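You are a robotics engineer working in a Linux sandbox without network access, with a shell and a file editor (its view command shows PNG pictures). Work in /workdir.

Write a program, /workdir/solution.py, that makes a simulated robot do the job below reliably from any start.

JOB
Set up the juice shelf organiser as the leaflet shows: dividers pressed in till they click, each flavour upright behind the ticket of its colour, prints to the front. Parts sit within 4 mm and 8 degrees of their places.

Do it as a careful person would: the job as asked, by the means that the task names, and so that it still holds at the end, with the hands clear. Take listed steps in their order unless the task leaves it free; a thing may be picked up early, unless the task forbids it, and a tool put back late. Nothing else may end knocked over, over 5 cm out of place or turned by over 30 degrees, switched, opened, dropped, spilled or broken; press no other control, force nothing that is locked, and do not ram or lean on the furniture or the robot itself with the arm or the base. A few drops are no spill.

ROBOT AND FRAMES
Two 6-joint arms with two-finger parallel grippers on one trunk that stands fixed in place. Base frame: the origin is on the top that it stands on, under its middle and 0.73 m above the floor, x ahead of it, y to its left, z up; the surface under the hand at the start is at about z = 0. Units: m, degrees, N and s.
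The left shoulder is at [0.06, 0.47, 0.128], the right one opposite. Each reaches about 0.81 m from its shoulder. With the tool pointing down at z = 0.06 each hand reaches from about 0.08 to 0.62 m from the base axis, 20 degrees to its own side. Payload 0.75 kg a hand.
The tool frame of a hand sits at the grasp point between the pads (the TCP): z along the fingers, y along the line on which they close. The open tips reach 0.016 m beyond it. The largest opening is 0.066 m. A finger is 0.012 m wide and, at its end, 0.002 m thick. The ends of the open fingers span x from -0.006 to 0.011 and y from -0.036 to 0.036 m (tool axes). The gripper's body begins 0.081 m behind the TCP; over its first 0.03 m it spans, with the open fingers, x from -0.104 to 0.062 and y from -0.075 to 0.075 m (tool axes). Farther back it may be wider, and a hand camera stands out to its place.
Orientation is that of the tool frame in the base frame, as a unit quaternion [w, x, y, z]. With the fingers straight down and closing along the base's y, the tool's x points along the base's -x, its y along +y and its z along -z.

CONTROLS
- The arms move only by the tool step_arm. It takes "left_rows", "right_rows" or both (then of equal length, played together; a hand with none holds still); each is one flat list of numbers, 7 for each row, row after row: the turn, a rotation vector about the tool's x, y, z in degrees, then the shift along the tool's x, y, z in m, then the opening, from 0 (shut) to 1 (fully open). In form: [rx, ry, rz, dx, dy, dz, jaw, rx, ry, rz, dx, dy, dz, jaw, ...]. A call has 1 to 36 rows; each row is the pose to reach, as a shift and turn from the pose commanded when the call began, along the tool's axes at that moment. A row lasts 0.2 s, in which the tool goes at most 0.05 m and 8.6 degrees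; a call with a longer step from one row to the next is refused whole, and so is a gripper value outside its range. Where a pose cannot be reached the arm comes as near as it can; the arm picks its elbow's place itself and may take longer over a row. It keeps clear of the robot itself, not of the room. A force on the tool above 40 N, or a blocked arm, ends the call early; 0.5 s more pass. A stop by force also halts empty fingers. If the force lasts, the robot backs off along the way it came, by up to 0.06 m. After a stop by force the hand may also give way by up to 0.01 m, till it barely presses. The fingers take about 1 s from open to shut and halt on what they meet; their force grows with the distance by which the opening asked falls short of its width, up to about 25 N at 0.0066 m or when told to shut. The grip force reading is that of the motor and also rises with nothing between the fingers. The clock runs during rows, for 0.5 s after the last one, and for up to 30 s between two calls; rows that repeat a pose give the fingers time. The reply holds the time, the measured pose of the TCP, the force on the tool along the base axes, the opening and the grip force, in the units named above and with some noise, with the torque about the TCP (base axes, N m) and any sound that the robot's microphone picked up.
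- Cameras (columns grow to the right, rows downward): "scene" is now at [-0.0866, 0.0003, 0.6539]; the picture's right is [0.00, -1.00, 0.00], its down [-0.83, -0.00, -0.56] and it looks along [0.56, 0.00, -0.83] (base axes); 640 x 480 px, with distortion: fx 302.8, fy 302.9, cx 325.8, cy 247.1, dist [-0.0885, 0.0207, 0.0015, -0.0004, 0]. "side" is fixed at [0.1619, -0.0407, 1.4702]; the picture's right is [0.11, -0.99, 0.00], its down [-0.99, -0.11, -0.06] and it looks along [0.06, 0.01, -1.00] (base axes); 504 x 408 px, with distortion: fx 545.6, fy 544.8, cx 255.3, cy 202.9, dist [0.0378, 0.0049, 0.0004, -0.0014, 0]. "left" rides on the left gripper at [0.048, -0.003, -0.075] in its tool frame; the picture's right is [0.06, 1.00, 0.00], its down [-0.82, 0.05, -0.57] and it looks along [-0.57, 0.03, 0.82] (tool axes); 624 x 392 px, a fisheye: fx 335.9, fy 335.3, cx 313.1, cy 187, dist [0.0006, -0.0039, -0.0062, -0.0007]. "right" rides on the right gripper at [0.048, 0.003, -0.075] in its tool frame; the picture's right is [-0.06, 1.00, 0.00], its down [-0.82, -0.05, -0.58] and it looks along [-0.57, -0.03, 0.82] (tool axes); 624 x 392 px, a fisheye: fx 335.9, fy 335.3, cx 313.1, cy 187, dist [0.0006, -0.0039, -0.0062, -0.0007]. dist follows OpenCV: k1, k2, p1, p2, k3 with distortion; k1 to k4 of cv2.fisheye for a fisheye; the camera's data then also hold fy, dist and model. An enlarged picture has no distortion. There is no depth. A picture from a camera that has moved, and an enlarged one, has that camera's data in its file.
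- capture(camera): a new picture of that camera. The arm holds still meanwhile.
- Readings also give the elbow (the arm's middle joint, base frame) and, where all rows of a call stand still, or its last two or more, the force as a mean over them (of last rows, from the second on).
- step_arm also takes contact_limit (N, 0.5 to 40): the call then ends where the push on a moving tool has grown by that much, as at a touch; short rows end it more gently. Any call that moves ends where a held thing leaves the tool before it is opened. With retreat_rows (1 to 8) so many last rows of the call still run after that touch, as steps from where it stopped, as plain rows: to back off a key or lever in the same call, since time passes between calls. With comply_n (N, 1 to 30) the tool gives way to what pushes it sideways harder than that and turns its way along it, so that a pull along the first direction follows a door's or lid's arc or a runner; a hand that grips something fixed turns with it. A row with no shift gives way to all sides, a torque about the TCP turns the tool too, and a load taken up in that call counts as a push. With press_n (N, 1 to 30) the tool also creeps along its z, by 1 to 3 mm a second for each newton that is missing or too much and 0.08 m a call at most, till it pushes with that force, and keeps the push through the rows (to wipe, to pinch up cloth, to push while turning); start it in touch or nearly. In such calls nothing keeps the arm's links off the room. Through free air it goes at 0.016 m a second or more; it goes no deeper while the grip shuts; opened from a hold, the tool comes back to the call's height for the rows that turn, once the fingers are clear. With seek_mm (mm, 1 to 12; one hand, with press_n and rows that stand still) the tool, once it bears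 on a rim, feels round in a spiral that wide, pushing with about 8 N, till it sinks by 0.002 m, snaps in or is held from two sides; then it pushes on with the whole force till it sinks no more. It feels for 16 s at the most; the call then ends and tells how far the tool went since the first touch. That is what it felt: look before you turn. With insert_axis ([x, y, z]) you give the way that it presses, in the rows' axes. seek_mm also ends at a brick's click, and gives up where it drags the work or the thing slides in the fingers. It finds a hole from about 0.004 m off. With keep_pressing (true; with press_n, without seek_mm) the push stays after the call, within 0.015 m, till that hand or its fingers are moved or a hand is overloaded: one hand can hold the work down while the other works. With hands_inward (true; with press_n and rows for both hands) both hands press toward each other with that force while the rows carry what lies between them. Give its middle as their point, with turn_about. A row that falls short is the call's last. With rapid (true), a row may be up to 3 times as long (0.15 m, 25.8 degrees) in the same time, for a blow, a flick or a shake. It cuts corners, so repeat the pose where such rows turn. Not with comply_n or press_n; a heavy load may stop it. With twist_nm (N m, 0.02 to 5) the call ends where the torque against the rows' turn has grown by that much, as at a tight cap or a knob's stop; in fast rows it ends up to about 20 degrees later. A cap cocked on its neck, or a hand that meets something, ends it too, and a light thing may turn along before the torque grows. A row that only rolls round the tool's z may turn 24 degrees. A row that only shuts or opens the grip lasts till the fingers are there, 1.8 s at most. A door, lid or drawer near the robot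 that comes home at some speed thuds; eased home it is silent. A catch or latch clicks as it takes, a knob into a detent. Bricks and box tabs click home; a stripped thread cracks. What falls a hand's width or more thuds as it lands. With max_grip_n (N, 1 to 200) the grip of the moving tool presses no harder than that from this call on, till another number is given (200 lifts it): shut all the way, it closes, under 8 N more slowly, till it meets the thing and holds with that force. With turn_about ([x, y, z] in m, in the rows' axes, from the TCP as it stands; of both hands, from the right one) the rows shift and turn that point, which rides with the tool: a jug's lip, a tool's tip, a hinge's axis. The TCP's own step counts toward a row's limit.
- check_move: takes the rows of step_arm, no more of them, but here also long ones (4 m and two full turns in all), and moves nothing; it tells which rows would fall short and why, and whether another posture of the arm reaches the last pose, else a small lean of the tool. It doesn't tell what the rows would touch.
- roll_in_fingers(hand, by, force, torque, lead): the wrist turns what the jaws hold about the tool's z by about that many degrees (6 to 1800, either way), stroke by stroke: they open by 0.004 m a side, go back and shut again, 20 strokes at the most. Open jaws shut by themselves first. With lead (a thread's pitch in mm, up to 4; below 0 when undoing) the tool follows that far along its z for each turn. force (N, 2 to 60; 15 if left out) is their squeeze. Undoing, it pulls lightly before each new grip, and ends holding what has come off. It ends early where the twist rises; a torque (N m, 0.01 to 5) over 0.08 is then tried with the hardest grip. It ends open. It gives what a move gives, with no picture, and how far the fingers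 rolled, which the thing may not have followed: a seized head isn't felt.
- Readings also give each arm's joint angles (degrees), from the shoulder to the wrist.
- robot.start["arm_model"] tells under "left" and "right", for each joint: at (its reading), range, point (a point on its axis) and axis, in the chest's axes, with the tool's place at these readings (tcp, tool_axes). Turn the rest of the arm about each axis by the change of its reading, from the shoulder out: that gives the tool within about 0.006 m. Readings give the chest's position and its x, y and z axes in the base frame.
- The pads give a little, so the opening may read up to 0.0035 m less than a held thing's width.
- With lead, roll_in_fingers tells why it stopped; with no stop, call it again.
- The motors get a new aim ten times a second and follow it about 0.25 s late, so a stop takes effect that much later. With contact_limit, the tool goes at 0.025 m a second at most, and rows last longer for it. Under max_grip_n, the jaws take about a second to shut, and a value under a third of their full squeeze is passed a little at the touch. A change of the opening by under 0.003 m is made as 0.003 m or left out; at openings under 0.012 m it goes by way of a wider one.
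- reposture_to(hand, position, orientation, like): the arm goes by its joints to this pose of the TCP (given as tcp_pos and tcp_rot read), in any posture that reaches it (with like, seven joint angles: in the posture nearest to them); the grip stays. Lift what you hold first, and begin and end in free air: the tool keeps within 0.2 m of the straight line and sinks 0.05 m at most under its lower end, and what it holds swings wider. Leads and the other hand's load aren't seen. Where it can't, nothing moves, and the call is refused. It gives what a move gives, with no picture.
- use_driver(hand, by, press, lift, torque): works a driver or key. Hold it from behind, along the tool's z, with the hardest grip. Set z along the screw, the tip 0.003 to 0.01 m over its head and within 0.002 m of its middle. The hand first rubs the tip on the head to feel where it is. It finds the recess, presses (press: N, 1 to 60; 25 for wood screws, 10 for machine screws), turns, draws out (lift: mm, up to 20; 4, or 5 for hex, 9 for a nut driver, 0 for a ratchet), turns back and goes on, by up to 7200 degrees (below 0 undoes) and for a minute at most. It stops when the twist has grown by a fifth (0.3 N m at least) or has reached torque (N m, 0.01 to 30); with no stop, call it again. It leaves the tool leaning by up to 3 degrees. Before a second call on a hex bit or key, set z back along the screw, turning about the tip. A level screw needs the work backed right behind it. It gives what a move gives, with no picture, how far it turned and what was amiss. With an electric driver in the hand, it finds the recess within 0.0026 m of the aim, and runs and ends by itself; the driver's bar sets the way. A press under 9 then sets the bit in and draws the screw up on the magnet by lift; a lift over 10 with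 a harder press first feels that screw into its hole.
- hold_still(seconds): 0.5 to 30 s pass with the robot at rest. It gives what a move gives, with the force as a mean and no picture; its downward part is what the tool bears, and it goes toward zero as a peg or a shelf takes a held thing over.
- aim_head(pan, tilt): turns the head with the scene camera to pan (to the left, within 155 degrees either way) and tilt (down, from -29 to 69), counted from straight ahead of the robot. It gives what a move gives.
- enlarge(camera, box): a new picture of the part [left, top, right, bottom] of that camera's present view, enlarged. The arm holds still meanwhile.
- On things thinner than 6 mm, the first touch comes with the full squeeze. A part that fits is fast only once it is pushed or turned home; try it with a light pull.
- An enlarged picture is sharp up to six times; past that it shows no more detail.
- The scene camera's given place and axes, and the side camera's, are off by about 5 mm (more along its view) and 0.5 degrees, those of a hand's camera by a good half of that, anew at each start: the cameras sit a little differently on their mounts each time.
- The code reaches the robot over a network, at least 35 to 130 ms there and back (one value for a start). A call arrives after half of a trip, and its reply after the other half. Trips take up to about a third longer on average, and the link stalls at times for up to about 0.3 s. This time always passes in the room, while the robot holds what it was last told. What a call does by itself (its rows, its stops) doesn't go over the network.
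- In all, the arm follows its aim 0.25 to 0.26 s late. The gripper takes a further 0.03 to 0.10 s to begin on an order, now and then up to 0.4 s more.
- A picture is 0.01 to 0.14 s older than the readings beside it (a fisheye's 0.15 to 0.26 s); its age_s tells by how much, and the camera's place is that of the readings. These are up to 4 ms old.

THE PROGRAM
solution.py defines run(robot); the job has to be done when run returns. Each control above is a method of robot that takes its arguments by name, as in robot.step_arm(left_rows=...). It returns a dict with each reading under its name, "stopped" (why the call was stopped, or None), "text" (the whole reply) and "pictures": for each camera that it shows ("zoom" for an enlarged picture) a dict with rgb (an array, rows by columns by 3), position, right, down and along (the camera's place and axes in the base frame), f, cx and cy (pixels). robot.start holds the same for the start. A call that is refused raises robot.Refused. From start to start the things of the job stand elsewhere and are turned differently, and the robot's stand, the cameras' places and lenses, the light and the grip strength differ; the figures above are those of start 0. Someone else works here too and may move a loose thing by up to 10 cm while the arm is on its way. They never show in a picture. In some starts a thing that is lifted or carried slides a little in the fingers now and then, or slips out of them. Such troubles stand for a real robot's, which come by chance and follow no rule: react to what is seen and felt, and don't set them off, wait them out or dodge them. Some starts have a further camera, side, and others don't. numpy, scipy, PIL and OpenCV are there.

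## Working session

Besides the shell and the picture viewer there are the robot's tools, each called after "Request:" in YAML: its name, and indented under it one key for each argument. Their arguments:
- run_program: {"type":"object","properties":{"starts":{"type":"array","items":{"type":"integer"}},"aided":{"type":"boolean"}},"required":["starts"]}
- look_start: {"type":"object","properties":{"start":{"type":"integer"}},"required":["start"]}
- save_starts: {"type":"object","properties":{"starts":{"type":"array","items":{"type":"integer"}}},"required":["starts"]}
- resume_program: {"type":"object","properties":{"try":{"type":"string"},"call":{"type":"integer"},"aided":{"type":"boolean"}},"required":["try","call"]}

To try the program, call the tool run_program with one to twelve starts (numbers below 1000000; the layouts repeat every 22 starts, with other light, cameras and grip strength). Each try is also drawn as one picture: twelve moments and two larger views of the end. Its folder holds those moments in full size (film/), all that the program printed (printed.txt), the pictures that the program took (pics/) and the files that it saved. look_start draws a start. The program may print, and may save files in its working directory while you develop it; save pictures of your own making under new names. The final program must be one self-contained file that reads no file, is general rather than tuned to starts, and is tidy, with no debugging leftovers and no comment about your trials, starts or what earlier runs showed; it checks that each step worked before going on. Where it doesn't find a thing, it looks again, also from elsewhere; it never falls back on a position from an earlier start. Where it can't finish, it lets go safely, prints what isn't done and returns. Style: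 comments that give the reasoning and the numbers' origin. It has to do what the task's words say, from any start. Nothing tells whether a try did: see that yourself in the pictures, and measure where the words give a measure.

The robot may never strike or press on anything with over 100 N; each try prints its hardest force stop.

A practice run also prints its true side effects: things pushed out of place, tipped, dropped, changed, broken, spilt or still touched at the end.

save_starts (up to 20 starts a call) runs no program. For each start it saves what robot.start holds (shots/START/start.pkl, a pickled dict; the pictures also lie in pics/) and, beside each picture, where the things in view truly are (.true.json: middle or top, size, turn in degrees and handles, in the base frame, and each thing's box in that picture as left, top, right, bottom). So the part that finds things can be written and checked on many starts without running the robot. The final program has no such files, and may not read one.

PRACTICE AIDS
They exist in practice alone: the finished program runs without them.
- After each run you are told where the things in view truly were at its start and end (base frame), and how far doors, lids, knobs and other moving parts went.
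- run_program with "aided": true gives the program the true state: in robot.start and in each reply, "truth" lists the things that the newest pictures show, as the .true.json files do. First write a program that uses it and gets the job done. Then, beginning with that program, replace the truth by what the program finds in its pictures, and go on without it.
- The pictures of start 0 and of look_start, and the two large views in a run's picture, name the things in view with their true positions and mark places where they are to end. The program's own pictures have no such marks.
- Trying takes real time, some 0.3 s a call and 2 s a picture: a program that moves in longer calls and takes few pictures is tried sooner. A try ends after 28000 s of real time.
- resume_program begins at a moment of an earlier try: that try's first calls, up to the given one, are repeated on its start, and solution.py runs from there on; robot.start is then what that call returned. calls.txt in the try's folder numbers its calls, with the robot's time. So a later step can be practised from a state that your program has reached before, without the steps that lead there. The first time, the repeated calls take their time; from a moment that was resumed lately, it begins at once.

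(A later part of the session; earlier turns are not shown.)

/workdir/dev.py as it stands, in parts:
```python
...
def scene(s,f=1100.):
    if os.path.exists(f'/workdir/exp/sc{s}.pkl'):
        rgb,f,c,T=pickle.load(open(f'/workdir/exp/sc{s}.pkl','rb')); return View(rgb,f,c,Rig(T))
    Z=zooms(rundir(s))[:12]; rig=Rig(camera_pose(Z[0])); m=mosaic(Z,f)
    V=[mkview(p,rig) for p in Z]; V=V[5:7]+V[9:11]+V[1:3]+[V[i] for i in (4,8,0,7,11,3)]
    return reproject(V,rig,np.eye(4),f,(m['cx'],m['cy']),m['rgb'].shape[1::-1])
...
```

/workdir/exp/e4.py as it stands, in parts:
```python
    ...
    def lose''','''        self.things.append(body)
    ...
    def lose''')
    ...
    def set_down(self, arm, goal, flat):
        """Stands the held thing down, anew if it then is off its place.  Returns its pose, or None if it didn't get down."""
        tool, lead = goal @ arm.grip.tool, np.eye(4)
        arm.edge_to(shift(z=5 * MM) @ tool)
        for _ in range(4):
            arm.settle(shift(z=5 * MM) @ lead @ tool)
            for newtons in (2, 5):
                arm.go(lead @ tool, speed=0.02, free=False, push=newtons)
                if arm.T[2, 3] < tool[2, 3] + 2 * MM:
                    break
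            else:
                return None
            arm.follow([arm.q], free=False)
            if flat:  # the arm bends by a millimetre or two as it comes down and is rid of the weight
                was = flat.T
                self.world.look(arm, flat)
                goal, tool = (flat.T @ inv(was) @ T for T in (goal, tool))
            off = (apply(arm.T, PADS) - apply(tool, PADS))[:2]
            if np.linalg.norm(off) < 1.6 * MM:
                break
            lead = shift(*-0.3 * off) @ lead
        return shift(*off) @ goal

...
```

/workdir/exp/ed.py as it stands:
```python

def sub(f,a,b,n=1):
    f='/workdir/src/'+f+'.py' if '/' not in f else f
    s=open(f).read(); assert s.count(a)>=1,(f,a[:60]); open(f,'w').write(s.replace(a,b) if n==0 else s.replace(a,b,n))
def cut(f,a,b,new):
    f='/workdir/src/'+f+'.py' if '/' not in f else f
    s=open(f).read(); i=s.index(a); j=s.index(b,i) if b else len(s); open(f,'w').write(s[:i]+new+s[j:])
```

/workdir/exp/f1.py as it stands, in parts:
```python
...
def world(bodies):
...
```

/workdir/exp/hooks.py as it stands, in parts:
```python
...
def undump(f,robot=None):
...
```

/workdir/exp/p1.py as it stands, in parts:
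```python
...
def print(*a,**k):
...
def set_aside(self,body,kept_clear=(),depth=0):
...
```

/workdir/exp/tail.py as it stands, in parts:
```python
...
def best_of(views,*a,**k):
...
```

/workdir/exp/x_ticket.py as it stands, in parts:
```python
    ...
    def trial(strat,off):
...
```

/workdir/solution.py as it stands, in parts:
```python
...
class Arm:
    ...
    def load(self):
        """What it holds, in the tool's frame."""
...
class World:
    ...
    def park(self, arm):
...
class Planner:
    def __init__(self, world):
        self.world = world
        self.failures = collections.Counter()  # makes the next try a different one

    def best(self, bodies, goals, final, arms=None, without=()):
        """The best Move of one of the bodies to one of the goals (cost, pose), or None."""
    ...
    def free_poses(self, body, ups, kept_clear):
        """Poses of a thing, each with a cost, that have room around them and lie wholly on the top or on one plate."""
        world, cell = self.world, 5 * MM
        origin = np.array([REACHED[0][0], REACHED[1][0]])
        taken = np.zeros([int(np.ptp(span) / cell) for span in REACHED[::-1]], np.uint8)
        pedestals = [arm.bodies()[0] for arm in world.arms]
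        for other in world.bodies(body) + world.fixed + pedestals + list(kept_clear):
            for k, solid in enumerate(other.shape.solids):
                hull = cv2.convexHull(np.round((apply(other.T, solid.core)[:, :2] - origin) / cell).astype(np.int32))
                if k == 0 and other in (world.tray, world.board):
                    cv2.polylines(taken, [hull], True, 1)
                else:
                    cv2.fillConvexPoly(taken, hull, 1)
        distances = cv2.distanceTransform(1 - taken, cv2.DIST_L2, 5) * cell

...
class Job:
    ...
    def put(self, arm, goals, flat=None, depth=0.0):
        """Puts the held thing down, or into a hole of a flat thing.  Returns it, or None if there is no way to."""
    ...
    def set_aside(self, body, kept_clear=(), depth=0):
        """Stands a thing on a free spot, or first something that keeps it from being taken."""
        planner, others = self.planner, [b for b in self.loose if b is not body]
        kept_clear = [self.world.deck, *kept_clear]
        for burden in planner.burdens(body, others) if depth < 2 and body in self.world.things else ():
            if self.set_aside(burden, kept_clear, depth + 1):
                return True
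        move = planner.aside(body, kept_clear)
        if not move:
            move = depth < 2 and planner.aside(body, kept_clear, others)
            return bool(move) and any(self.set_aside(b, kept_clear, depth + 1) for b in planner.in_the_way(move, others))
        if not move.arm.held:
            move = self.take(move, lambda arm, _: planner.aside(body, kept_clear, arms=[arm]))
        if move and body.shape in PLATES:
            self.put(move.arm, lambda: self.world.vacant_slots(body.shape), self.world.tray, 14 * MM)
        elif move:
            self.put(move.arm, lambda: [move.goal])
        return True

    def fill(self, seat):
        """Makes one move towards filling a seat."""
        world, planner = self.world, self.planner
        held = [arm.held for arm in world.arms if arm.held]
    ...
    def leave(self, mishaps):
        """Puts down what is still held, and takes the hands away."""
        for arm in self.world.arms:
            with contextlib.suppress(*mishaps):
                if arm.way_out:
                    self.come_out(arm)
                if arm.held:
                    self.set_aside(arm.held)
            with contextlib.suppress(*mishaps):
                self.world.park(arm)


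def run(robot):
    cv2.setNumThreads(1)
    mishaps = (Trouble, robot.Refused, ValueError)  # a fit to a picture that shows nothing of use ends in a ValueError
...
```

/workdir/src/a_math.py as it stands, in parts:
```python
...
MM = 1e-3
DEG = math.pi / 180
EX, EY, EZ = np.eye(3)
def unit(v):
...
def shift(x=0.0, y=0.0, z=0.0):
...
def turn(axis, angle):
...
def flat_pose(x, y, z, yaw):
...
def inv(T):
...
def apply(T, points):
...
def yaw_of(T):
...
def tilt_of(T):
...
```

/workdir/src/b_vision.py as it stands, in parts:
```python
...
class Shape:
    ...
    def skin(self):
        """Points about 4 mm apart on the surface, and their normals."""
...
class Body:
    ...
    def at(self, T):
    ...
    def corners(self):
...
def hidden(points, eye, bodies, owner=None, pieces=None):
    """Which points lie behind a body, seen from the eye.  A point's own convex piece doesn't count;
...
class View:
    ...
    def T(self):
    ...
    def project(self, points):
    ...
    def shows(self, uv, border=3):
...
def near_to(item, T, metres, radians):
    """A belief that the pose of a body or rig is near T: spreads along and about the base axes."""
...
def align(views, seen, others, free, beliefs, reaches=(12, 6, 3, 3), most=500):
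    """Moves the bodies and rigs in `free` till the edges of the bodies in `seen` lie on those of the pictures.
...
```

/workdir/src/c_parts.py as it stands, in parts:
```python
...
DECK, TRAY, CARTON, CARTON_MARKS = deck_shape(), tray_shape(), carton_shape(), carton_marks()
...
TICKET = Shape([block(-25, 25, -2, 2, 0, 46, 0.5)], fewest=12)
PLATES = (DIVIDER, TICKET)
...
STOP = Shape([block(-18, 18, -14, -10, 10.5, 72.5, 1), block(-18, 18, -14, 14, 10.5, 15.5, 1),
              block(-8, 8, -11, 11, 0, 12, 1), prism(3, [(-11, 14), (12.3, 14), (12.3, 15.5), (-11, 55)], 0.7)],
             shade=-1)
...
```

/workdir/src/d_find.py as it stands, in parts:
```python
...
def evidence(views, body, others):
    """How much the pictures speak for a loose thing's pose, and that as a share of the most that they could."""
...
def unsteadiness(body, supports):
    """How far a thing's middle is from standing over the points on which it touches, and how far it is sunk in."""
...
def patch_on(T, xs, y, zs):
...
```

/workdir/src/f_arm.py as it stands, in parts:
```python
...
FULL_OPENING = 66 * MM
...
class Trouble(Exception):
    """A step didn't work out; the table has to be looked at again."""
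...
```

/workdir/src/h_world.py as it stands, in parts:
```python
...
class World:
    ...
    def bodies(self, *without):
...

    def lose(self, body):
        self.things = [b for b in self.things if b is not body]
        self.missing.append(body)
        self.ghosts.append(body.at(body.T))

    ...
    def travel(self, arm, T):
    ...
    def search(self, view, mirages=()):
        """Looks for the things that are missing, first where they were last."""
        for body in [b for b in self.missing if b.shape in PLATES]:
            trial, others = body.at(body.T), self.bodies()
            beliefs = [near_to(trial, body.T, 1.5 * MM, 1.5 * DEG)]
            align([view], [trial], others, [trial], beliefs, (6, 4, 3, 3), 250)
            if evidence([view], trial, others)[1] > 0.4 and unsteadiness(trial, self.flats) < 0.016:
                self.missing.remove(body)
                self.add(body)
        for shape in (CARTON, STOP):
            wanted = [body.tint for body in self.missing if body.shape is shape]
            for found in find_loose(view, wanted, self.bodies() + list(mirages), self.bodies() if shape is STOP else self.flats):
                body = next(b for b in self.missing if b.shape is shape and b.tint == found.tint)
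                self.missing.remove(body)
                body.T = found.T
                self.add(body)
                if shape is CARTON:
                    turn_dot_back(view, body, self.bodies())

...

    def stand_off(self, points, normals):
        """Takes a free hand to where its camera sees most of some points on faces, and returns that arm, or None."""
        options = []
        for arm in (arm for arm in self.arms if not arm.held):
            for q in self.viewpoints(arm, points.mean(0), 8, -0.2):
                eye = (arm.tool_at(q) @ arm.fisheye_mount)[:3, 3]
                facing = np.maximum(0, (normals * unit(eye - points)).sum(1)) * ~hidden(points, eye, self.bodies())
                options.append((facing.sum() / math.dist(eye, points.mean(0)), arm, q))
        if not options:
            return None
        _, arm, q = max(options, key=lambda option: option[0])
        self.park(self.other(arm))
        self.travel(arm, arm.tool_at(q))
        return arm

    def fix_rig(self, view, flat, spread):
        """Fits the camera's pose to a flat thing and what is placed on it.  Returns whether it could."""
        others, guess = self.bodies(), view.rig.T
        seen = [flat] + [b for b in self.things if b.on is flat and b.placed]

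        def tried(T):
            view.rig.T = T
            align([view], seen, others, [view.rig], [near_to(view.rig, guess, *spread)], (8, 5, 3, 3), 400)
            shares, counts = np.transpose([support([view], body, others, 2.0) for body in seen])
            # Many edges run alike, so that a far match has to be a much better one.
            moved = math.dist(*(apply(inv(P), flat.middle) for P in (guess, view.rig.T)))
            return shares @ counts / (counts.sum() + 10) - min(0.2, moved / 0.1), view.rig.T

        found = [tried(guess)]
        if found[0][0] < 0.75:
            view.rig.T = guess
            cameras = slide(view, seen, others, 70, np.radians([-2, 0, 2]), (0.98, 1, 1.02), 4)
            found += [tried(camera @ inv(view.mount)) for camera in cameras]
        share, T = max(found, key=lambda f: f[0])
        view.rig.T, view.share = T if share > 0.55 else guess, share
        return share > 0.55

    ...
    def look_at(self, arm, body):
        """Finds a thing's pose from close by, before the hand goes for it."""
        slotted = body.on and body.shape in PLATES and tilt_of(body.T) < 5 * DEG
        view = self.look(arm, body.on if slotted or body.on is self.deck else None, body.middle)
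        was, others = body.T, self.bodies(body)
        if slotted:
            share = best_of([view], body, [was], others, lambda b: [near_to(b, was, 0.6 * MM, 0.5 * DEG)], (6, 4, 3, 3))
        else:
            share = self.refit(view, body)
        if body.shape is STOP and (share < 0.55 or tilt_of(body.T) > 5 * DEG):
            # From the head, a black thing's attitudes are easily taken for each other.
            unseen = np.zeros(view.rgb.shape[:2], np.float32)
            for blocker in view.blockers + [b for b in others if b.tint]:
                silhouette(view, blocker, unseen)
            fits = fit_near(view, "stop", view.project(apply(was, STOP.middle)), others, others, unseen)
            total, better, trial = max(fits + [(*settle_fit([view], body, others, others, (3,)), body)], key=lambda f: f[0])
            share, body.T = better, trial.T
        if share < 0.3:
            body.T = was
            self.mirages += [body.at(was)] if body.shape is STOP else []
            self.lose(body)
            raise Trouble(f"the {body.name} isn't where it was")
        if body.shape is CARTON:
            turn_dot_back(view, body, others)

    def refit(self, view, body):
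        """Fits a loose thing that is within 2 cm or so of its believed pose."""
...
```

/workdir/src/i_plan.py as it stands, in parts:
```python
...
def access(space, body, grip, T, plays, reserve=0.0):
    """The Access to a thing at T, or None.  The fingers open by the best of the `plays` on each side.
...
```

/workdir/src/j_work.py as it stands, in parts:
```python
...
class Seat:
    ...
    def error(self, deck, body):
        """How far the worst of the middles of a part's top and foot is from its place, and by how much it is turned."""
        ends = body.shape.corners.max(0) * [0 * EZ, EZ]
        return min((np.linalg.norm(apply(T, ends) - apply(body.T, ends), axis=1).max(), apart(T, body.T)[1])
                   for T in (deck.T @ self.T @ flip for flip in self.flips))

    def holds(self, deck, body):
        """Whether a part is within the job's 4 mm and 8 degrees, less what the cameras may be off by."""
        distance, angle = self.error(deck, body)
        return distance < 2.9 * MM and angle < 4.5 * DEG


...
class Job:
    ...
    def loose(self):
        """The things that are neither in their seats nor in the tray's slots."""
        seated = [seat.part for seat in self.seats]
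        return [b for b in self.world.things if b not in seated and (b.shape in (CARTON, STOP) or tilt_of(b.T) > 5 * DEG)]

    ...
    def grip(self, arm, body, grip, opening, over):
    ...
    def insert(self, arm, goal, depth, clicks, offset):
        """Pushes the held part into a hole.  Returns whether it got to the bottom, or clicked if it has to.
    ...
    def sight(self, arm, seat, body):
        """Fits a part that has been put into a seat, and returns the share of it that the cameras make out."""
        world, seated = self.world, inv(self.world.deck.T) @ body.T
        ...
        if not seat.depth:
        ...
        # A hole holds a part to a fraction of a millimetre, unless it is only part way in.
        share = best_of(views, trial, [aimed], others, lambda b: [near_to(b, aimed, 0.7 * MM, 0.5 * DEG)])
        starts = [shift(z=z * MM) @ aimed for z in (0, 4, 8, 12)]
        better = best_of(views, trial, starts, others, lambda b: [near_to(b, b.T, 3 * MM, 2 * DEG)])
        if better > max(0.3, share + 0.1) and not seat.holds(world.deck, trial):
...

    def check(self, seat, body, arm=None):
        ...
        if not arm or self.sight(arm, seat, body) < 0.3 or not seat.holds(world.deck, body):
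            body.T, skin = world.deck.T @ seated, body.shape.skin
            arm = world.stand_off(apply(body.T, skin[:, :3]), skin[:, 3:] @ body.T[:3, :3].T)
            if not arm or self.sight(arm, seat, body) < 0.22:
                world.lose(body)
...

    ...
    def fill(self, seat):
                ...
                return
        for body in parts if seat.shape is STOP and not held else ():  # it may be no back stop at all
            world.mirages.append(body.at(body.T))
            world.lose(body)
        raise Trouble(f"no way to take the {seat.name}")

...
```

```bash
cd /workdir && sed -n 276,282p src/b_vision.py; sed -n 332,342p src/b_vision.py; sed -n 183,535p src/d_find.py
```

```text
def near_to(item, T, metres, radians):
    """A belief that the pose of a body or rig is near T: spreads along and about the base axes."""
    spread = np.r_[np.broadcast_to(metres, 3), np.broadcast_to(radians, 3)]
    T = T.copy()
    return [item], lambda P: between(T, P) / spread


def support(views, body, others, within=1.3):
    """The share of a body's rims and drawn lines that the pictures bear out, and how many points tell so."""
    met = []
    for view in views:
        line = Outline(view, body, others)
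        if len(line):
            met.append(line.met(within)[line.plain])
    met = np.concatenate(met + [np.zeros(0)])
    return (float(met.mean()) if len(met) else 0.0), len(met)


def tints(view):
    """How much each pixel looks like each flavour, like wood, and like a black back stop (0 to 1)."""
    if "tints" not in view.made:
        image = cv2.GaussianBlur(view.rgb.astype(np.float32) + 1, (0, 0), 1.0)
        # White is the colour of the bright, dull pixels, which are mostly the top's.
        few = image[::5, ::5]
        dull = few[cv2.cvtColor(few, cv2.COLOR_RGB2HSV)[..., 1] < 0.25]
        dull = dull if len(dull) > 50 else few.reshape(-1, 3)
        white = np.median(dull[dull.sum(1) >= np.percentile(dull.sum(1), 65)], axis=0)
        hue, rich, light = cv2.split(cv2.cvtColor(image / white, cv2.COLOR_RGB2HSV))

        def above(x, middle, width):
            return np.clip((x - middle) / width + 0.5, 0, 1)

        def hues(middle, half):
            return above(half, np.abs((hue - middle + 180) % 360 - 180), 8)

        # Wood has the hue of the orange cartons; they are richer by 0.3, whatever the camera makes of both.
        warm = hues(32, 17) * above(rich, 0.22, 0.08)
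        wood = rich[(warm > 0.5) & (rich < 0.66)]
        orange = above(rich, (np.median(wood) if len(wood) > 0.02 * rich.size else 0.46) + 0.22, 0.08)
        lit = above(light, 0.4, 0.15)
        view.made["tints"] = dict(
            guava=hues(103, 25) * above(rich, 0.33, 0.1) * lit, litchi=hues(350, 20) * above(rich, 0.42, 0.1) * lit,
            orange=warm * orange * above(light, 0.55, 0.15), wood=warm * (1 - orange),
            stop=(1 - above(light, 0.42, 0.16)) * (1 - hues(150, 50) * above(rich, 0.25, 0.1)) *
            (1 - above(rich * light, 0.11, 0.05)))
    return view.made["tints"]


def silhouette(view, body, canvas, value=1, scale=1.0, origin=(0, 0)):
    for solid in body.shape.solids:
        points = apply(body.T, solid.core + 0.7 * solid.radius * np.sign(solid.core - solid.middle))
        if apply(inv(view.T), points)[:, 2].min() > 5 * MM:
            uv = (view.project(points) - origin) * scale
            cv2.fillConvexPoly(canvas, cv2.convexHull(np.round(uv * 8).astype(np.int32)), value, shift=3)
    return canvas


def gaps_under(points, supports):
    """How far each point is from the top or the nearest of the supports; below zero if it is sunk in."""
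    gaps, middle = points[:, 2], points.mean(0)
    for body in supports:
        if np.linalg.norm(body.middle - middle) < body.shape.size + 0.08:
            inside = apply(inv(body.T), points)
            for solid in body.shape.solids:
                under = solid.planes[:, 2] < -0.9 if body.shape.size > 0.1 else np.zeros(len(solid.planes), bool)
                gaps = np.minimum(gaps, depth_in(solid.planes[~under], inside))
    return gaps


def rests(body, supports, spread=0.5 * MM):
    return [body], lambda T: gaps_under(apply(T, body.shape.rim), supports).min(keepdims=True) / spread


def turns_about_z(ups, step, span=360):
    """Orientations in which each of the given directions of a thing points up."""
    out = []
    for up in unit(ups):
        axis = np.cross(up, EZ)
        R = rot((unit(axis) if np.linalg.norm(axis) > 1e-6 else EX) * math.acos(up[2]))
        out += [rot(EZ * a) @ R for a in np.radians(np.arange(0, span, step))]
    return np.array(out)


def all_round(count):
    k = np.arange(count) + 0.5
    z, angle = 1 - 2 * k / count, k * math.pi * (3 - math.sqrt(5))
    return np.c_[np.sqrt(1 - z * z) * np.cos(angle), np.sqrt(1 - z * z) * np.sin(angle), z]


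def face_ups(shape):
    """The up directions of a thing that stands, or lies on a broad face of its hull."""
    hull = ConvexHull(np.vstack([solid.core for solid in shape.solids]))
    areas = {}
    for simplex, plane in zip(hull.simplices, hull.equations):
        a, b, c = hull.points[simplex]
        key = tuple(np.round(-plane[:3], 2) + 0.0)
        areas[key] = areas.get(key, 0) + np.linalg.norm(np.cross(b - a, c - a)) / 2
    return np.array([key for key, area in areas.items() if area > 450 * MM * MM or key[2] == 1])


@functools.lru_cache(maxsize=None)
def attitudes(shape):
    """The orientations to try for a loose thing, and which of them are rests on a flat top.  Leaning on something,
    a thing mostly keeps one of its edges on the top, so it is tipped about one of its own axes."""
    flat = turns_about_z(face_ups(shape), 5)
    angles = np.radians(np.arange(0, 360, 12))
    tipped = [math.cos(a) * u + math.sin(a) * v for a in angles for u, v in ((EZ, EX), (EZ, EY))]
    leaning = turns_about_z(tipped if shape is not STOP else np.vstack([tipped, all_round(60)]), 12)
    return np.vstack([flat, leaning]), np.arange(len(flat) + len(leaning)) < len(flat)


def marks_of(shape):
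    """Points on a shape with their normals, and whether each has the thing's tint (1) or not (0)."""
    return CARTON_MARKS if shape is CARTON else np.c_[shape.skin[::5], np.ones(len(shape.skin[::5]))]


@functools.lru_cache(maxsize=None)
def aspects(shape):
    """How a shape looks from 300 directions: 60 points on its edges (place, tangent, outward, shade, length, whether
    plain) and 24 on its faces (place, tint), and the area that it covers."""
    sights, edges, faces, areas = all_round(300), [], [], []
    body, marks = Body(shape, shift(z=1)), marks_of(shape)
    for sight in sights:
        eye = body.middle + 0.5 * sight
        camera = pose(turns_about_z([-sight], 360)[0].T, eye)
        view = View(np.zeros((400, 400, 3), np.uint8), 1000, (200, 200), Rig(camera))
        line = Outline(view, body, [], gap=3)
        pick = np.searchsorted(np.cumsum(line.length), (np.arange(60) + 0.5) / 60 * line.length.sum())
        edges.append(np.c_[line.points - body.middle, line.tangent, line.across, line.shade,
                           np.full(len(line), line.length.sum() / 60), line.plain][pick])
        seen = np.maximum(marks[:, 3:6] @ sight, 0) * ~hidden(apply(body.T, marks[:, :3]), eye, [body])
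        pick = np.searchsorted(np.cumsum(seen), (np.arange(24) + 0.5) / 24 * seen.sum())
        faces.append(np.c_[marks[:, :3] - shape.middle, marks[:, 6]][pick])
        areas.append(silhouette(view, body, view.rgb[..., 0].copy()).sum() * (0.5 / 1000) ** 2)
    return sights, np.array(edges), np.array(faces), np.array(areas)


# Evidence for a pose is counted in metres of edge.  Any line meets some edge by chance, which is taken off: more for
# outlines, which have to show, than for creases, which may not.  A square centimetre of the right tint is worth 1 cm.
CHANCE_PLAIN, CHANCE_CREASE, TINT_WORTH = 0.42, 0.3, 100.0


def match_aspects(view, shape, like, unseen, seed, level, count):
    """The poses near the pixel `seed`, on a support at the height `level`, in which a shape's edges and tint best
    meet the picture's.  Pixels that are `unseen` count for nothing."""
    turns, flat = attitudes(shape)
    sights, edges, faces, areas = aspects(shape)
    play, half = 13, 40  # in cells, of which 22 make the shape's radius
    cell = shape.size / 22 * view.f / apply(inv(view.T), view.on_level(seed, level + 0.5 * shape.size))[2]
    grid = np.stack(np.meshgrid(*[np.arange(-half, half, 0.5) * cell] * 2), -1) + seed
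    maps = edge_maps(lookup(view.level(max(0.8, round(0.35 * cell, 1))), grid), 0.04).reshape(24, *grid.shape[:2])
    maps = np.array([cv2.blur(cv2.dilate(m, np.ones((3, 3))), (3, 3))[::2, ::2] for m in maps]) - CHANCE_PLAIN
    tint = cv2.blur(lookup(like, grid), (3, 3))[::2, ::2] - 0.5
    maps = np.concatenate([maps, maps[::2] + CHANCE_PLAIN - CHANCE_CREASE, [-tint, tint]])
    maps *= (1 - lookup(unseen, grid[::2, ::2])) * view.shows(grid[::2, ::2])
    windows = np.lib.stride_tricks.sliding_window_view(maps, (2 * play + 1,) * 2, axis=(1, 2))

    lowest = np.einsum("nj,pj->np", turns[:, 2], shape.corners - shape.middle).min(1)
    middles = view.on_level(np.tile(seed, (len(turns), 1)), level - lowest)
    nearest = (np.einsum("nij,ni->nj", turns, view.T[:3, 3] - middles) @ sights.T).argmax(1)
    edges, faces = edges[nearest], faces[nearest]

    def placed(local):
        return view.project(np.einsum("nij,npj->npi", turns, local) + middles[:, None])

    uv = placed(edges[..., :3])
    normal = (placed(edges[..., :3] + MM * edges[..., 3:6]) - uv)[..., ::-1] * [1, -1]
    normal *= np.where(((placed(edges[..., :3] + MM * edges[..., 6:9]) - uv) * normal).sum(2) < 0, -1, 1)[..., None]
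    bins = edge_bins(normal.reshape(-1, 2), edges[..., 9].ravel()).reshape(uv.shape[:2])
    channels = np.c_[np.where(edges[..., 11] > 0, 2 * bins + (edges[..., 9] != 0), 24 + bins), 36 + faces[..., 3]]
    worth = np.c_[edges[..., 10], np.repeat(areas[nearest, None] * TINT_WORTH / 24, 24, 1)].astype(np.float32)
    cells = np.round((np.hstack([uv, placed(faces[..., :3])]) - seed) / cell + half - play).astype(int)
    cells = cells.clip(0, windows.shape[1] - 1)
    score = np.zeros((len(turns), 2 * play + 1, 2 * play + 1), np.float32)
    for channel, weight, (u, v) in zip(channels.astype(int).T, worth.T, cells.transpose(1, 2, 0)):
        score += weight[:, None, None] * windows[channel, v, u]

    poses, score = [], score.reshape(len(turns), -1)
    for group, most in ((flat, count // 2), (~flat, count)):
        for k in np.flatnonzero(group)[np.argsort(-score[group].max(1))[:60]]:
            v, u = divmod(score[k].argmax(), 2 * play + 1)
            middle = view.on_level(seed + (np.array([u, v]) - play) * cell, level - lowest[k])
            T = pose(turns[k], middle - turns[k] @ shape.middle)
            if len(poses) < most and not any(alike(shape, T, other) for other in poses):
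                poses.append(T)
    return poses


def alike(shape, A, B):
    """Whether two poses of a shape look much the same.  All but a back stop look the same when turned about."""
    twins = [B] if shape is STOP else [B, B @ turn(EZ, math.pi)]
    return any(np.abs(apply(A, shape.corners) - apply(T, shape.corners)).max() < 0.25 * shape.size for T in twins)


def tint_agreement(view, body, others):
    """The share of a thing's seen face that has the tint that it should have, and the share that is seen."""
    marks = marks_of(body.shape)
    points, eye = apply(body.T, marks[:, :3]), view.T[:3, 3]
    facing = np.maximum((marks[:, 3:6] @ body.T[:3, :3].T * unit(eye - points)).sum(1), 0)
    facing *= ~hidden(points, eye, [body])
    uv = view.project(points)
    seen = facing * view.shows(uv) * ~hidden(points, eye, [b for b in others if b is not body] + view.blockers)
    if seen.sum() < 1:
        return 0.5, 0.0
    agreed = 1 - np.abs(lookup(tints(view)[body.tint], uv[None])[0] - marks[:, 6])
    return agreed @ seen / seen.sum(), seen.sum() / facing.sum()


def evidence(views, body, others):
    """How much the pictures speak for a loose thing's pose, and that as a share of the most that they could."""
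    total = most = 0.0
    for view in views:
        line = Outline(view, body, others, gap=3)
        if len(line):
            chance = np.where(line.plain, CHANCE_PLAIN, CHANCE_CREASE)
            within = max(1.3, 0.4 * MM * view.f / np.linalg.norm(body.middle - view.T[:3, 3]))
            total += line.length @ (line.met(within) - chance)
            most += line.length @ (1 - chance)
            if body.tint and body.shape in (CARTON, STOP):
                agreed, seen = tint_agreement(view, body, others)
                sights, _, _, areas = aspects(body.shape)
                area = seen * TINT_WORTH * areas[(sights @ body.T[:3, :3].T @ (view.T[:3, 3] - body.middle)).argmax()]
                total, most = total + area * (agreed - 0.5), most + area * 0.5
    return total, total / (most + 0.02)


def unsteadiness(body, supports):
    """How far a thing's middle is from standing over the points on which it touches, and how far it is sunk in."""
    points = apply(body.T, body.shape.rim)
    gaps = gaps_under(points, supports)
    touching = points[gaps < max(gaps.min(), 0) + 2.5 * MM, :2] - body.middle[:2]
    ways = np.array([(math.cos(a), math.sin(a)) for a in np.radians(np.arange(0, 360, 15))])
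    return max(0.0, (touching @ ways.T).min(0).max() - 3 * MM) + max(0.0, abs(gaps.min()) - MM)


def settle_fit(views, body, others, supports, reaches=(8, 6, 4, 3, 3)):
    """Fits a loose thing's pose.  Returns its evidence, less some if it couldn't rest so, and its share."""
    beliefs = [near_to(body, body.T, 8 * MM, 6 * DEG), rests(body, supports)]
    align(views, [body], others, [body], beliefs, reaches, most=220)
    total, share = evidence(views, body, others)
    return total - 5 * len(views) * min(unsteadiness(body, supports), 12 * MM), share


def level_at(place, supports):
    """The height of the broad support under a place."""
    return max([0.0] + [body.shape.solids[0].core[:, 2].max() for body in supports if body.shape.size > 0.1 and
                        depth_in(body.shape.solids[0].planes, apply(inv(body.T), [[*place[:2], 4 * MM]]))[0] < 0])


def rested(view, shape, T, supports):
    """The pose moved along the line of sight till it rests on the top or on a broad support."""
    sight = unit(apply(T, shape.middle) - view.T[:3, 3])
    for _ in range(3):
        gap = gaps_under(apply(T, shape.rim), [body for body in supports if body.shape.size > 0.1]).min()
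        T = shift(*sight * gap / max(0.3, -sight[2])) @ T
    return T


def fit_near(view, tint, seed, others, supports, unseen, count=12):
    """The likeliest poses of a carton or back stop at a pixel, best first, each with its evidence and share."""
    shape = STOP if tint == "stop" else CARTON
    level = min(8 * MM, level_at(view.on_level(seed, 0.03), supports))
    found = []
    for T in match_aspects(view, shape, tints(view)[tint], unseen, seed, level, count):
        body = Body(shape, rested(view, shape, T, supports), tint, tint)
        found.append((*settle_fit([view], body, others, supports), body))
    return sorted(found, key=lambda f: -f[0])


def seeds(view, like, size, floor):
    """The middles of patches of a tint that are about `size` across or more, the fullest first."""
    span = size * view.f / np.linalg.norm(view.on_level(view.size / 2, 0.03) - view.T[:3, 3])
    k = max(1, int(span / 10))
    small = cv2.GaussianBlur(cv2.resize(like, None, fx=1 / k, fy=1 / k, interpolation=cv2.INTER_AREA), (0, 0),
                             0.42 * span / k)
    small = small - 0.7 * cv2.GaussianBlur(small, (0, 0), 1.2 * span / k)  # wide patches are something else
    tops = np.argwhere((small == cv2.dilate(small, np.ones((9, 9)))) & (small > floor))
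    return [(k * (np.array([u, v]) + 0.5) - 0.5) for v, u in tops[np.argsort(-small[tuple(tops.T)])]]


def find_loose(view, wanted, others, supports):
    """Looks for cartons and back stops; `wanted` lists their tints.  The plainest is taken first, and what it covers
    no longer counts for or against the rest, so that half-hidden things are found too."""
    wanted, found, tried = list(wanted), [], []
    unseen = np.zeros(view.rgb.shape[:2], np.float32)
    for body in view.blockers + [b for b in others if b.tint]:
        silhouette(view, body, unseen)
    robot = np.zeros_like(unseen)
    for body in view.blockers:
        silhouette(view, body, robot)
    robot = cv2.blur(robot, (int(0.08 * view.f),) * 2) > 0.02  # its model may be two degrees off
    while wanted:
        for tint in set(wanted):
            like = tints(view)[tint] * (1 - cv2.dilate(unseen, np.ones((7, 7))))
            places = seeds(view, like, *((0.03, 0.16) if tint == "stop" else (0.045, 0.1)))
            places = [p for p in places if in_reach(view.on_level(p, 0.03)) and
                      not (tint == "stop" and robot[int(p[1]), int(p[0])])]
            for seed in places[:12]:
                if all(t != tint or np.linalg.norm(seed - s) > 0.012 * view.f for t, s, _ in tried):
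                    tried.append((tint, seed, fit_near(view, tint, seed, others + found, supports, unseen)[0]))
        fits = [fit for tint, _, fit in tried if tint in wanted and fit[1] > 0.25]
        if not fits:
            break
        body = max(fits, key=lambda fit: fit[0])[2]
        wanted.remove(body.tint)
        found.append(body)
        silhouette(view, body, unseen)
        middle = view.project(body.middle)
        tried = [t for t in tried if np.linalg.norm(t[1] - middle) > 0.16 * view.f]
    return found


def best_of(views, body, starts, others, beliefs, reaches=(10, 6, 4, 3, 3)):
    """Fits a body's edges from each of some poses, and leaves it at the best fit, whose share is returned.
    Its tint isn't used: close up, faces mirror what is around them."""
    others, found = [b for b in others if b is not body], []
    for T in starts:
        trial = Body(body.shape, T)
        held_to = beliefs(trial)
        align(views, [trial], others, [trial], held_to, reaches, most=250)
        total, share = evidence(views, trial, others)
        doubt = sum(np.sum(errors(trial.T) ** 2) for _, errors in held_to)
        found.append((total - 1.5 * MM * doubt, share, trial.T))
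    _, share, body.T = max(found, key=lambda f: f[0])
    return share


def turn_dot_back(view, carton, others):
    """A carton's two wide faces look alike, but the foil dot for the straw is by its back right corner.
    Turns the pose about if need be, and returns whether the dot was seen."""
    spots = apply(carton.T, np.array([[(s * (13.3 + x), s * (11 + y), 120.2) for x, y in
                                       ((0, 0), (2, 0), (-2, 0), (0, 2), (0, -2))] for s in (1, -1)]) * MM)
    eye, uv = view.T[:3, 3], view.project(spots)
    blockers = [b for b in others if b is not carton] + view.blockers
    if carton.T[:3, 2] @ unit(eye - spots[0, 0]) < 0.3 or not view.shows(uv).all() or hidden(spots[:, 0], eye, blockers).any():
        return False
    colours = lookup(view.rgb, uv).mean(1) + 1
    grey = colours.min(1) / colours.max(1)  # about 0.85 for foil, 0.2 to 0.6 for the print
    if grey[1] > grey[0]:
        carton.T = carton.T @ turn(EZ, math.pi)
    return abs(grey[0] - grey[1]) > 0.12


def flavours_at(view, patches, blockers):
    """Shares the flavours out among three patches of points, by their tints."""
    scores = []
    for points in patches:
        seen = ~hidden(points, view.T[:3, 3], blockers + view.blockers)
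        uv = view.project(points)[None]
        scores.append({name: lookup(tints(view)[name], uv)[0] @ seen / (seen.sum() + 5) for name in FLAVOURS})
    return max(itertools.permutations(FLAVOURS), key=lambda order: sum(s[name] for s, name in zip(scores, order)))


def patch_on(T, xs, y, zs):
    return apply(T, np.array([(x, y, z) for x in np.linspace(*xs, 12) for z in np.linspace(*zs, 6)]) * MM)


def seen_share(view, body, others):
    """How much of a thing's outline isn't hidden."""
    bare = view.on(view.rig)
    bare.blockers = []
    return Outline(view, body, others).length.sum() / (Outline(bare, body, []).length.sum() + MM)


def find_again(view, flat, others):
    """The best fit of a flat thing that has been moved."""
    if flat.shape is DECK:
        return find_deck(view, others)
    plates = search_flat(wood_view(view), WOOD_PATCH, 8 * MM, yaw_of(flat.T) + np.radians(np.arange(-44, 45, 2)), 4)
    return jiggled(view, best_fit(view, flat.shape, [T for T in plates if apart(T, flat.T)[0] < 0.15] + [flat.T],
                                  others, flat.name), others)
```

```bash
cd /workdir && rm -rf src_bak_028 && cp -r src src_bak_028 && cat > exp/e30.py <<'E'
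import sys; sys.path.insert(0,'/workdir/exp')
from ed import *
sub('d_find', '''def turn_dot_back(view, carton, others):''', '''def in_slot(body):
    return body.shape in PLATES and tilt_of(body.T) < 8 * DEG


def fit_in_hole(views, body, T, others, metres=0.7 * MM):
    """Fits a part that stands in a hole at T.  That holds its foot, but a slot's play lets a plate lean by 5 degrees."""
    upright, along = flat_pose(*T[:3, 3], yaw_of(T)), np.eye(3)[body.shape.corners.max(0)[:2].argmax()]
    starts = [upright @ turn(along, a * DEG) for a in ((0, -2, 2, -4, 4) if body.shape in PLATES else (0,))]
    return best_of(views, body, starts, others, lambda b: [near_to(b, b.T, metres, 0.6 * DEG)], (6, 4, 3, 3))


def turn_dot_back(view, carton, others):''')
sub('h_world', '''            trial, others = body.at(body.T), self.bodies()
            beliefs = [near_to(trial, body.T, 1.5 * MM, 1.5 * DEG)]
            align([view], [trial], others, [trial], beliefs, (6, 4, 3, 3), 250)
            if evidence([view], trial, others)[1] > 0.4 and unsteadiness(trial, self.flats) < 0.016:
''', '''            trial = body.at(body.T)
            if fit_in_hole([view], trial, body.T, self.bodies(), 1.5 * MM) > 0.4 and unsteadiness(trial, self.flats) < 0.016:
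''')
sub('h_world', '''    def stand_off(self, points, normals):
        """Takes a free hand to where its camera sees most of some points on faces, and returns that arm, or None."""
        options = []
        for arm in (arm for arm in self.arms if not arm.held):''', '''    def stand_off(self, points, normals, arms=None):
        """Takes a free hand to where its camera sees most of some points on faces, and returns that arm, or None."""
        options = []
        for arm in arms or [arm for arm in self.arms if not arm.held]:''')
sub('h_world', '''    def fix_rig(self, view, flat, spread):''', '''    def stand_off_from(self, body, arms=None):
        return self.stand_off(apply(body.T, body.shape.skin[:, :3]), body.shape.skin[:, 3:] @ body.T[:3, :3].T, arms)

    def fix_rig(self, view, flat, spread):''')
sub('h_world', '''        """Finds a thing's pose from close by, before the hand goes for it."""
        slotted = body.on and body.shape in PLATES and tilt_of(body.T) < 5 * DEG
''', '''        """Finds a thing's pose from close by, before the hand goes for it.  Returns whether it was there."""
        slotted = body.on and in_slot(body)
''')
sub('h_world', '''        if slotted:
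            share = best_of([view], body, [was], others, lambda b: [near_to(b, was, 0.6 * MM, 0.5 * DEG)], (6, 4, 3, 3))
        else:
            share = self.refit(view, body)
''', '''        share = fit_in_hole([view], body, was, others) if slotted else self.refit(view, body)
''')
sub('h_world', '''            body.T = was
            self.mirages += [body.at(was)] if body.shape is STOP else []
            self.lose(body)
            raise Trouble(f"the {body.name} isn't where it was")
        if body.shape is CARTON:
            turn_dot_back(view, body, others)
''', '''            body.T = was
        elif body.shape is CARTON:
            turn_dot_back(view, body, others)
        return share >= 0.3
''')
sub('h_world', '''    def lose(self, body):
        self.things = [b for b in self.things if b is not body]
''', '''    def lose(self, body, doubted=False):
        self.things = [b for b in self.things if b is not body]
        self.mirages += [body.at(body.T)] if doubted and body.shape is STOP else []
''')
sub('j_work', '''        for _ in range(4):
            arm.jaw = move.access.opening / FULL_OPENING
            world.travel(arm, body.T @ move.grip.tool @ shift(z=-move.access.back))
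            world.look_at(arm, body)
''', '''        hidden_there = False
        for _ in range(4):
            arm.jaw = move.access.opening / FULL_OPENING
            world.travel(arm, body.T @ move.grip.tool @ shift(z=-move.access.back))
            if not hidden_there and not world.look_at(arm, body):
                # From low down, a cloth or the like may hide it, and then a look from above has to do.
                hidden_there = (arm.T @ arm.fisheye_mount)[2, 3] < 0.1
                if not (hidden_there and world.stand_off_from(body, [arm]) and world.look_at(arm, body)):
                    world.lose(body, doubted=True)
                    raise Trouble(f"the {body.name} isn't where it was")
''')
sub('j_work', '''        for body in parts if seat.shape is STOP and not held else ():  # it may be no back stop at all
            world.mirages.append(body.at(body.T))
            world.lose(body)
''', '''        for body in parts if seat.shape is STOP and not held else ():  # it may be no back stop at all
            world.lose(body, doubted=True)
''')
sub('j_work', '''        """How far the worst of the middles of a part's top and foot is from its place, and by how much it is turned."""
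        ends = body.shape.corners.max(0) * [0 * EZ, EZ]
''', '''        """How far a part's middle or foot is from its place, and by how much it is turned."""
        ends = body.shape.middle * [0 * EZ, EZ]
''')
sub('j_work', "angle < 4.5 * DEG", "angle < 6 * DEG")
sub('j_work', "(b.shape in (CARTON, STOP) or tilt_of(b.T) > 5 * DEG)]", "not in_slot(b)]")
sub('j_work', '''        share = best_of(views, trial, [aimed], others, lambda b: [near_to(b, aimed, 0.7 * MM, 0.5 * DEG)])
        starts = [shift(z=z * MM) @ aimed for z in (0, 4, 8, 12)]
''', '''        share = fit_in_hole(views, trial, aimed, others)
        starts = [shift(z=z * MM) @ trial.T for z in (0, 4, 8, 12)]
''')
sub('j_work', '''            body.T, skin = world.deck.T @ seated, body.shape.skin
            arm = world.stand_off(apply(body.T, skin[:, :3]), skin[:, 3:] @ body.T[:3, :3].T)
''', '''            body.T = world.deck.T @ seated
            arm = world.stand_off_from(body)
''')
sub('j_work', '''                if arm.T[2, 3] < tool[2, 3] + 2 * MM:
                    break
''', '''                # Without a flat thing to go by, the errors of the arm's model and of the grip add up.
                if arm.T[2, 3] < tool[2, 3] + (2 * MM if flat else 3.5 * MM + newtons * 0.7 * MM):
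                    break
''')
E
python3 exp/e30.py && cat exp/tail.py | head -150
```

```text
# ---- dev only: logging
class Proxy:
    def __init__(s,r,n=0): s.r=r; s.n=n; s.start=r.start; s.Refused=r.Refused; s.t=0; s.truth=[]
    def __getattr__(s,k):
        f=getattr(s.r,k)
        def call(**a):
            s.n+=1
            try: out=f(**a)
            except s.Refused as e: L('REFUSED',k,str(e)[:300]); raise
            s.t=out.get('time',s.t); s.truth=out.get('truth') or s.truth
            if out.get('stopped'): L('STOPPED',k,out['stopped'][:200])
            for l in out['text'].splitlines():
                if l.startswith('heard'): L(l[:80])
            return out
        return call
def L(*a):
    with open('log.txt','a') as h: h.write('%d %.0f '%(R.n,R.t)+' '.join('%.2f'%x if isinstance(x,float) else str(x) for x in a)+'\n')
def V(d): return '['+' '.join('%.1f'%x for x in d)+']'
def D6(A,B): return V(between(np.eye(4),inv(A)@B)/np.array([MM]*3+[DEG]*3))
def shot(tag,views,bodies,others):
    for k,v in enumerate(views): cv2.imwrite(f'dbg/{R.n:04d}_{tag}{k}.jpg',overlay(v,bodies,others))
def hook(cls,name):
    def deco(g):
        f=getattr(cls,name); setattr(cls,name,lambda *a,**k:g(f,*a,**k))
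    return deco
def true_in_deck(body):
    d=[t for t in R.truth if t['name']=='lane deck']; c=[t for t in R.truth if np.linalg.norm(np.array(t.get('centre',[9,9,9]))-body.middle)<.02]
    if not d or not c: return ''
    D=flat_pose(*d[0]['centre'][:2],0,d[0]['yaw']*DEG)
    return 'TRUE '+V(apply(inv(D),c[0]['centre'])/MM)+' yaw %.0f tilt %s'%(wrap((c[0]['yaw']-d[0]['yaw'])*DEG)/DEG,c[0].get('tilt'))
@hook(World,'look')
def _(f,W,arm,flat=None,point=None):
    T=flat and flat.T; pic=Arm.picture
    def keep(*a): W.last=pic(*a); return W.last
    Arm.picture=keep
    try: v=f(W,arm,flat,point)
    except Trouble:
        dump((W.last,W.bodies(),flat),f'dbg/{R.n:04d}_lookfail.pkl'); shot('lookfail',[W.last],[flat],W.bodies()); raise
    finally: Arm.picture=pic
    if flat: L(' look',flat.name,D6(T,flat.T),'local',D6(arm.modelled(arm.q),arm.T),'sup %.2f %d'%(v.share,support([v],flat,W.bodies(),1.6)[1]))
    return v
@hook(World,'look_at')
def _(f,W,arm,b):
    T=b.T
    try: return f(W,arm,b)
    finally:
        L(' look_at',b.name,D6(T,b.T),'share %.2f'%evidence([W.last],b.at(b.T),W.bodies(b))[1]); shot('at',[W.last],[b],W.bodies()); dump((W.last,W.bodies(b),b,T),f'dbg/{R.n:04d}_at.pkl')
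@hook(World,'look_in_hand')
def _(f,W,arm,views):
    g=arm.grip; s=f(W,arm,views); b=arm.held
    L(' in_hand',b.name,D6(inv(g.tool),inv(arm.grip.tool)),'share',s,'views',len(views),'open %.1f'%(arm.opening/MM),held_truth(W,arm)); shot('hand',views,[b.at(arm.T@inv(arm.grip.tool))],W.bodies()); dump((views,W.bodies(),b,arm.T,g,arm.grip,W.deck,arm.opening),f'dbg/{R.n:04d}_hand.pkl')
    return s
@hook(Job,'grip')
def _(f,J,arm,b,g,o,over):
    L('grip',arm.hand,b.name,V(b.middle/MM),'at',V(apply(g.tool,PADS)/MM),'w %.0f lean %.0f open %.0f'%(g.width/MM,180-tilt_of(b.T@g.tool)/DEG,o/MM))
    try: return f(J,arm,b,g,o,over)
    finally: L(' gripped %.1f'%(arm.opening/MM),D6(b.T@g.tool,arm.T))
GOAL=[None]
@hook(Arm,'follow')
def _(f,arm,*legs,**k):
    try: return f(arm,*legs,**k)
    finally:
        G=GOAL[0]
        if G is not None and k.get('push') is not None: L('   f',k['push'],D6(G,arm.T@inv(arm.grip.tool)),V(arm.reply[arm.hand+'_force']))
def _low(f,J,arm,goal,*a):
    GOAL[0]=goal
    try: r=f(J,arm,goal,*a)
    finally: GOAL[0]=None
    L(' lower',arm.held.name,r is not None and r is not False and bool(np.any(r)),V(goal[:3,3]/MM),'lean %.0f'%(180-tilt_of(arm.T)/DEG),D6(goal,arm.T@inv(arm.grip.tool)),held_truth(J.world,arm)); return r
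hook(Job,'insert')(_low); hook(Job,'set_down')(_low)
@hook(World,'search')
def _(f,W,view,*a):
    m=list(W.missing); f(W,view,*a)
    if m and view is not W.table: shot('hunt',[view],W.things,W.bodies()); dump((view,W.bodies(),m),f'dbg/{R.n:04d}_hunt.pkl')
    if m and W.deck.on is None and len(m)<9: L(' search',[(b.name,V(b.middle/MM),'%.0f'%(tilt_of(b.T)/DEG),'%.2f'%evidence([view],b,W.bodies())[1]) for b in m if b not in W.missing],len(W.missing))
@hook(Job,'check')
def _(f,J,seat,b,arm=None):
    try: return f(J,seat,b,arm)
    finally:
        d,a=seat.error(J.world.deck,b); L(' check',seat.name,seat.part is b,'%.1f mm %.1f deg'%(d/MM,a/DEG),V(apply(inv(J.world.deck.T),b.middle)/MM),true_in_deck(b))
_bo=best_of
def best_of(views,*a,**k):
    global VIEWS; VIEWS=views; return _bo(views,*a,**k)
@hook(Job,'sight')
def _(f,J,arm,seat,b):
    s=f(J,arm,seat,b); W=J.world; L(' sight %.2f'%s,len(VIEWS)); shot('check',VIEWS,[b,W.deck],W.bodies())
    if b.shape is CARTON or s<.35: dump((VIEWS,W.bodies(),b,true_in_deck(b)),f'dbg/{R.n:04d}_check.pkl')
    return s
def held_truth(W,arm):
    b=arm.held.at(arm.T@inv(arm.grip.tool)); return V(apply(inv(W.deck.T),b.middle)/MM)+' '+true_in_deck(b)
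@hook(World,'survey')
def _(f,W):
    try: return f(W)
    finally:
        L('survey missing',[b.name for b in W.missing]); shot('survey',[W.table],W.bodies(),W.bodies()); dump((W.table,W.bodies()),f'dbg/{R.n:04d}_survey.pkl')
@hook(World,'first_survey')
def _(f,W):
    f(W); L('first deck',V(W.deck.T[:2,3]/MM),'%.0f tray'%(yaw_of(W.deck.T)/DEG),V(W.tray.T[:2,3]/MM),'missing',[b.name for b in W.missing],W.lanes,[b.tint for b in W.things if b.shape is TICKET]); shot('survey',[W.table],W.bodies(),W.bodies())
@hook(World,'calibrate')
def _(f,W,arm):
    f(W,arm); L('calibrated',arm.hand,len(arm.sightings),V(arm.errors[:6]/DEG),'cam',D6(np.eye(4),arm.camera_error))
@hook(Job,'to_do')
def _(f,J):
    if sys._getframe(2).f_code.co_name=='work' and R.n!=getattr(R,'last',-1):
        R.last=R.n
        t,J.world.table=J.world.table,None; fl,J.planner.failures=J.planner.failures,collections.Counter()
        dump(J,f'snap/{R.n}.pkl'); J.world.table=t; J.planner.failures=fl; L('-- snap')
        if time.time()-T0>LIMIT or STOP_AT and f(J)[0].name==STOP_AT: raise SystemError('dev limit')
    return f(J)
_print=print
def print(*a):
    L('PRINT',*a); _print(*a); e=sys.exc_info()[1]
    if isinstance(e,ValueError): L(traceback.format_exc()[-700:])
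_run=run
def run(robot):
    global R,T0
    T0=time.time(); os.makedirs('dbg',exist_ok=True); os.makedirs('snap',exist_ok=True); R=Proxy(robot,int(os.path.basename(RESUME)[:-4]) if RESUME else 0)
    try:
        if RESUME:
            cv2.setNumThreads(1); J=undump(RESUME,R); J.work((Trouble,R.Refused,ValueError)); print('Not done:',[s.name for s in J.to_do()])
        else: _run(R)
    except Exception: L(traceback.format_exc()); _print(traceback.format_exc()[-500:])
    import resource; _print('calls',R.n,'robot %.0f s wall %.0f s mem %d MB'%(R.t,time.time()-T0,resource.getrusage(0).ru_maxrss/1024))
```

```bash
cd /workdir && python3 - <<'E'
import sys; sys.path.insert(0,'/workdir/exp')
from ed import *
sub('j_work', "(2 * MM if flat else 3.5 * MM + newtons * 0.7 * MM)", "(2 if flat else 6.5) * MM")
E
cat > exp/k1.py <<'E'
from dev import *
import glob
out=[]
for f in sorted(glob.glob('runs/028_start3[123]/dbg/*_check.pkl'))+sorted(glob.glob('runs/028_start3[123]/dbg/*_at.pkl')):
    d=undump(f,None)
    views=d[0] if isinstance(d[0],list) else [d[0]]
    for v in views:
        for b in d[1]:
            if b.shape is TICKET:
                e=unit(v.T[:3,3]-b.middle); c=e@b.T[:3,1]
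                uv=v.project(apply(b.T,b.shape.corners))
                pts=patch_on(b.T,(-20,20),2.5*np.sign(c),(16,42))
                if abs(c)>0.45 and v.shows(uv).all() and apply(inv(v.T),b.middle)[2]>0.02 and hidden(pts,v.T[:3,3],[o for o in d[1] if o is not b]+v.blockers).mean()<0.1:
                    x0,y0=uv.min(0).astype(int)-8; x1,y1=uv.max(0).astype(int)+8
                    out.append((c,cv2.resize(v.rgb[max(y0,0):y1,max(x0,0):x1],(200,200))))
out.sort(key=lambda o:o[0]); print(len(out),[round(o[0],2) for o in out[:3]+out[-3:]])
cv2.imwrite('v/m.jpg',np.hstack([o[1] for o in out[:3]+out[-3:]])[...,::-1])
E
./py exp/k1.py
```

```text
10 [np.float64(-0.88), np.float64(-0.88), np.float64(-0.83), np.float64(-0.61), np.float64(0.45), np.float64(0.84)]
```

View /workdir/v/m.jpg

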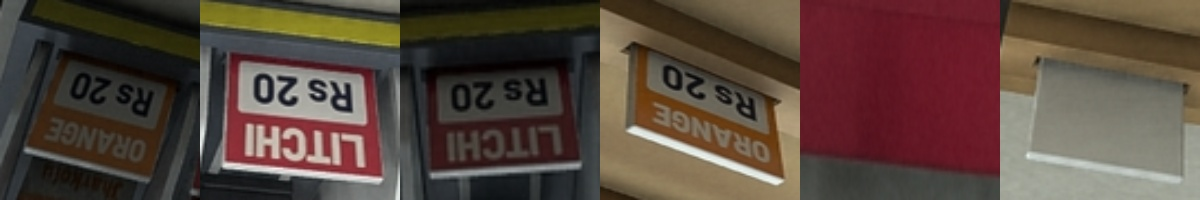

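```bash
cd /workdir && cat > exp/e31.py <<'E'
import sys; sys.path.insert(0,'/workdir/exp')
from ed import *
sub('i_plan', '''        self.failures = collections.Counter()  # makes the next try a different one
''', '''        self.failures = collections.Counter()  # makes the next try a different one
        self.bad_spots = []  # where a thing couldn't be set down
''')
sub('i_plan', "world.fixed + pedestals + list(kept_clear):", "world.fixed + pedestals + self.bad_spots + list(kept_clear):")
sub('j_work', '''        elif move:
            self.put(move.arm, lambda: [move.goal])
''', '''        elif move:
            try:
                self.put(move.arm, lambda: [move.goal])
            except Trouble:
                planner.bad_spots.append(body.at(move.goal))
                raise
''')
sub('j_work', '''        """Puts down what is still held, and takes the hands away."""''', '''        """Puts down what is still held, at worst just as it hangs, and takes the hands away."""''')
sub('j_work', '''                    self.set_aside(arm.held)
            with contextlib.suppress(*mishaps):
                self.world.park(arm)''', '''                    self.set_aside(arm.held)
            with contextlib.suppress(*mishaps):
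                if arm.held:
                    spots = self.planner.free_poses(arm.held, [(arm.T @ arm.load.T)[2, :3]], ())
                    self.put(arm, lambda: [T for _, T in spots])
            with contextlib.suppress(*mishaps):
                self.world.park(arm)''')
E
python3 exp/e31.py && ./mk 7000 && python3 -c "import ast;ast.parse(open('solution.py').read())" && (timeout 300 ./py exp/p1.py 12 2>&1 | tail -5 | cut -c1-200)
```

```text
   routes 10 time 1 max 0.1 tolls 2.0 legs 2.0 tight []
12 left 16 2s deck 180 y 0 tray 0.37 l:deck0 <the divider isn't where it was> <the divider isn't where it was> <the divider isn't where it was> <the divider isn't where it was> <can't find the divider
```

```bash
cd /workdir && grep -n "look_at" exp/p1.py exp/hooks.py | cut -c1-200
```

```text
exp/p1.py:22:World.look=lambda *a,**k:None; World.look_at=lambda *a:None; World.head_view=lambda *a:[]; World.look_in_hand=lambda *a:1.0; World.survey=lambda s:[s.park(a) for a in s.arms]
```

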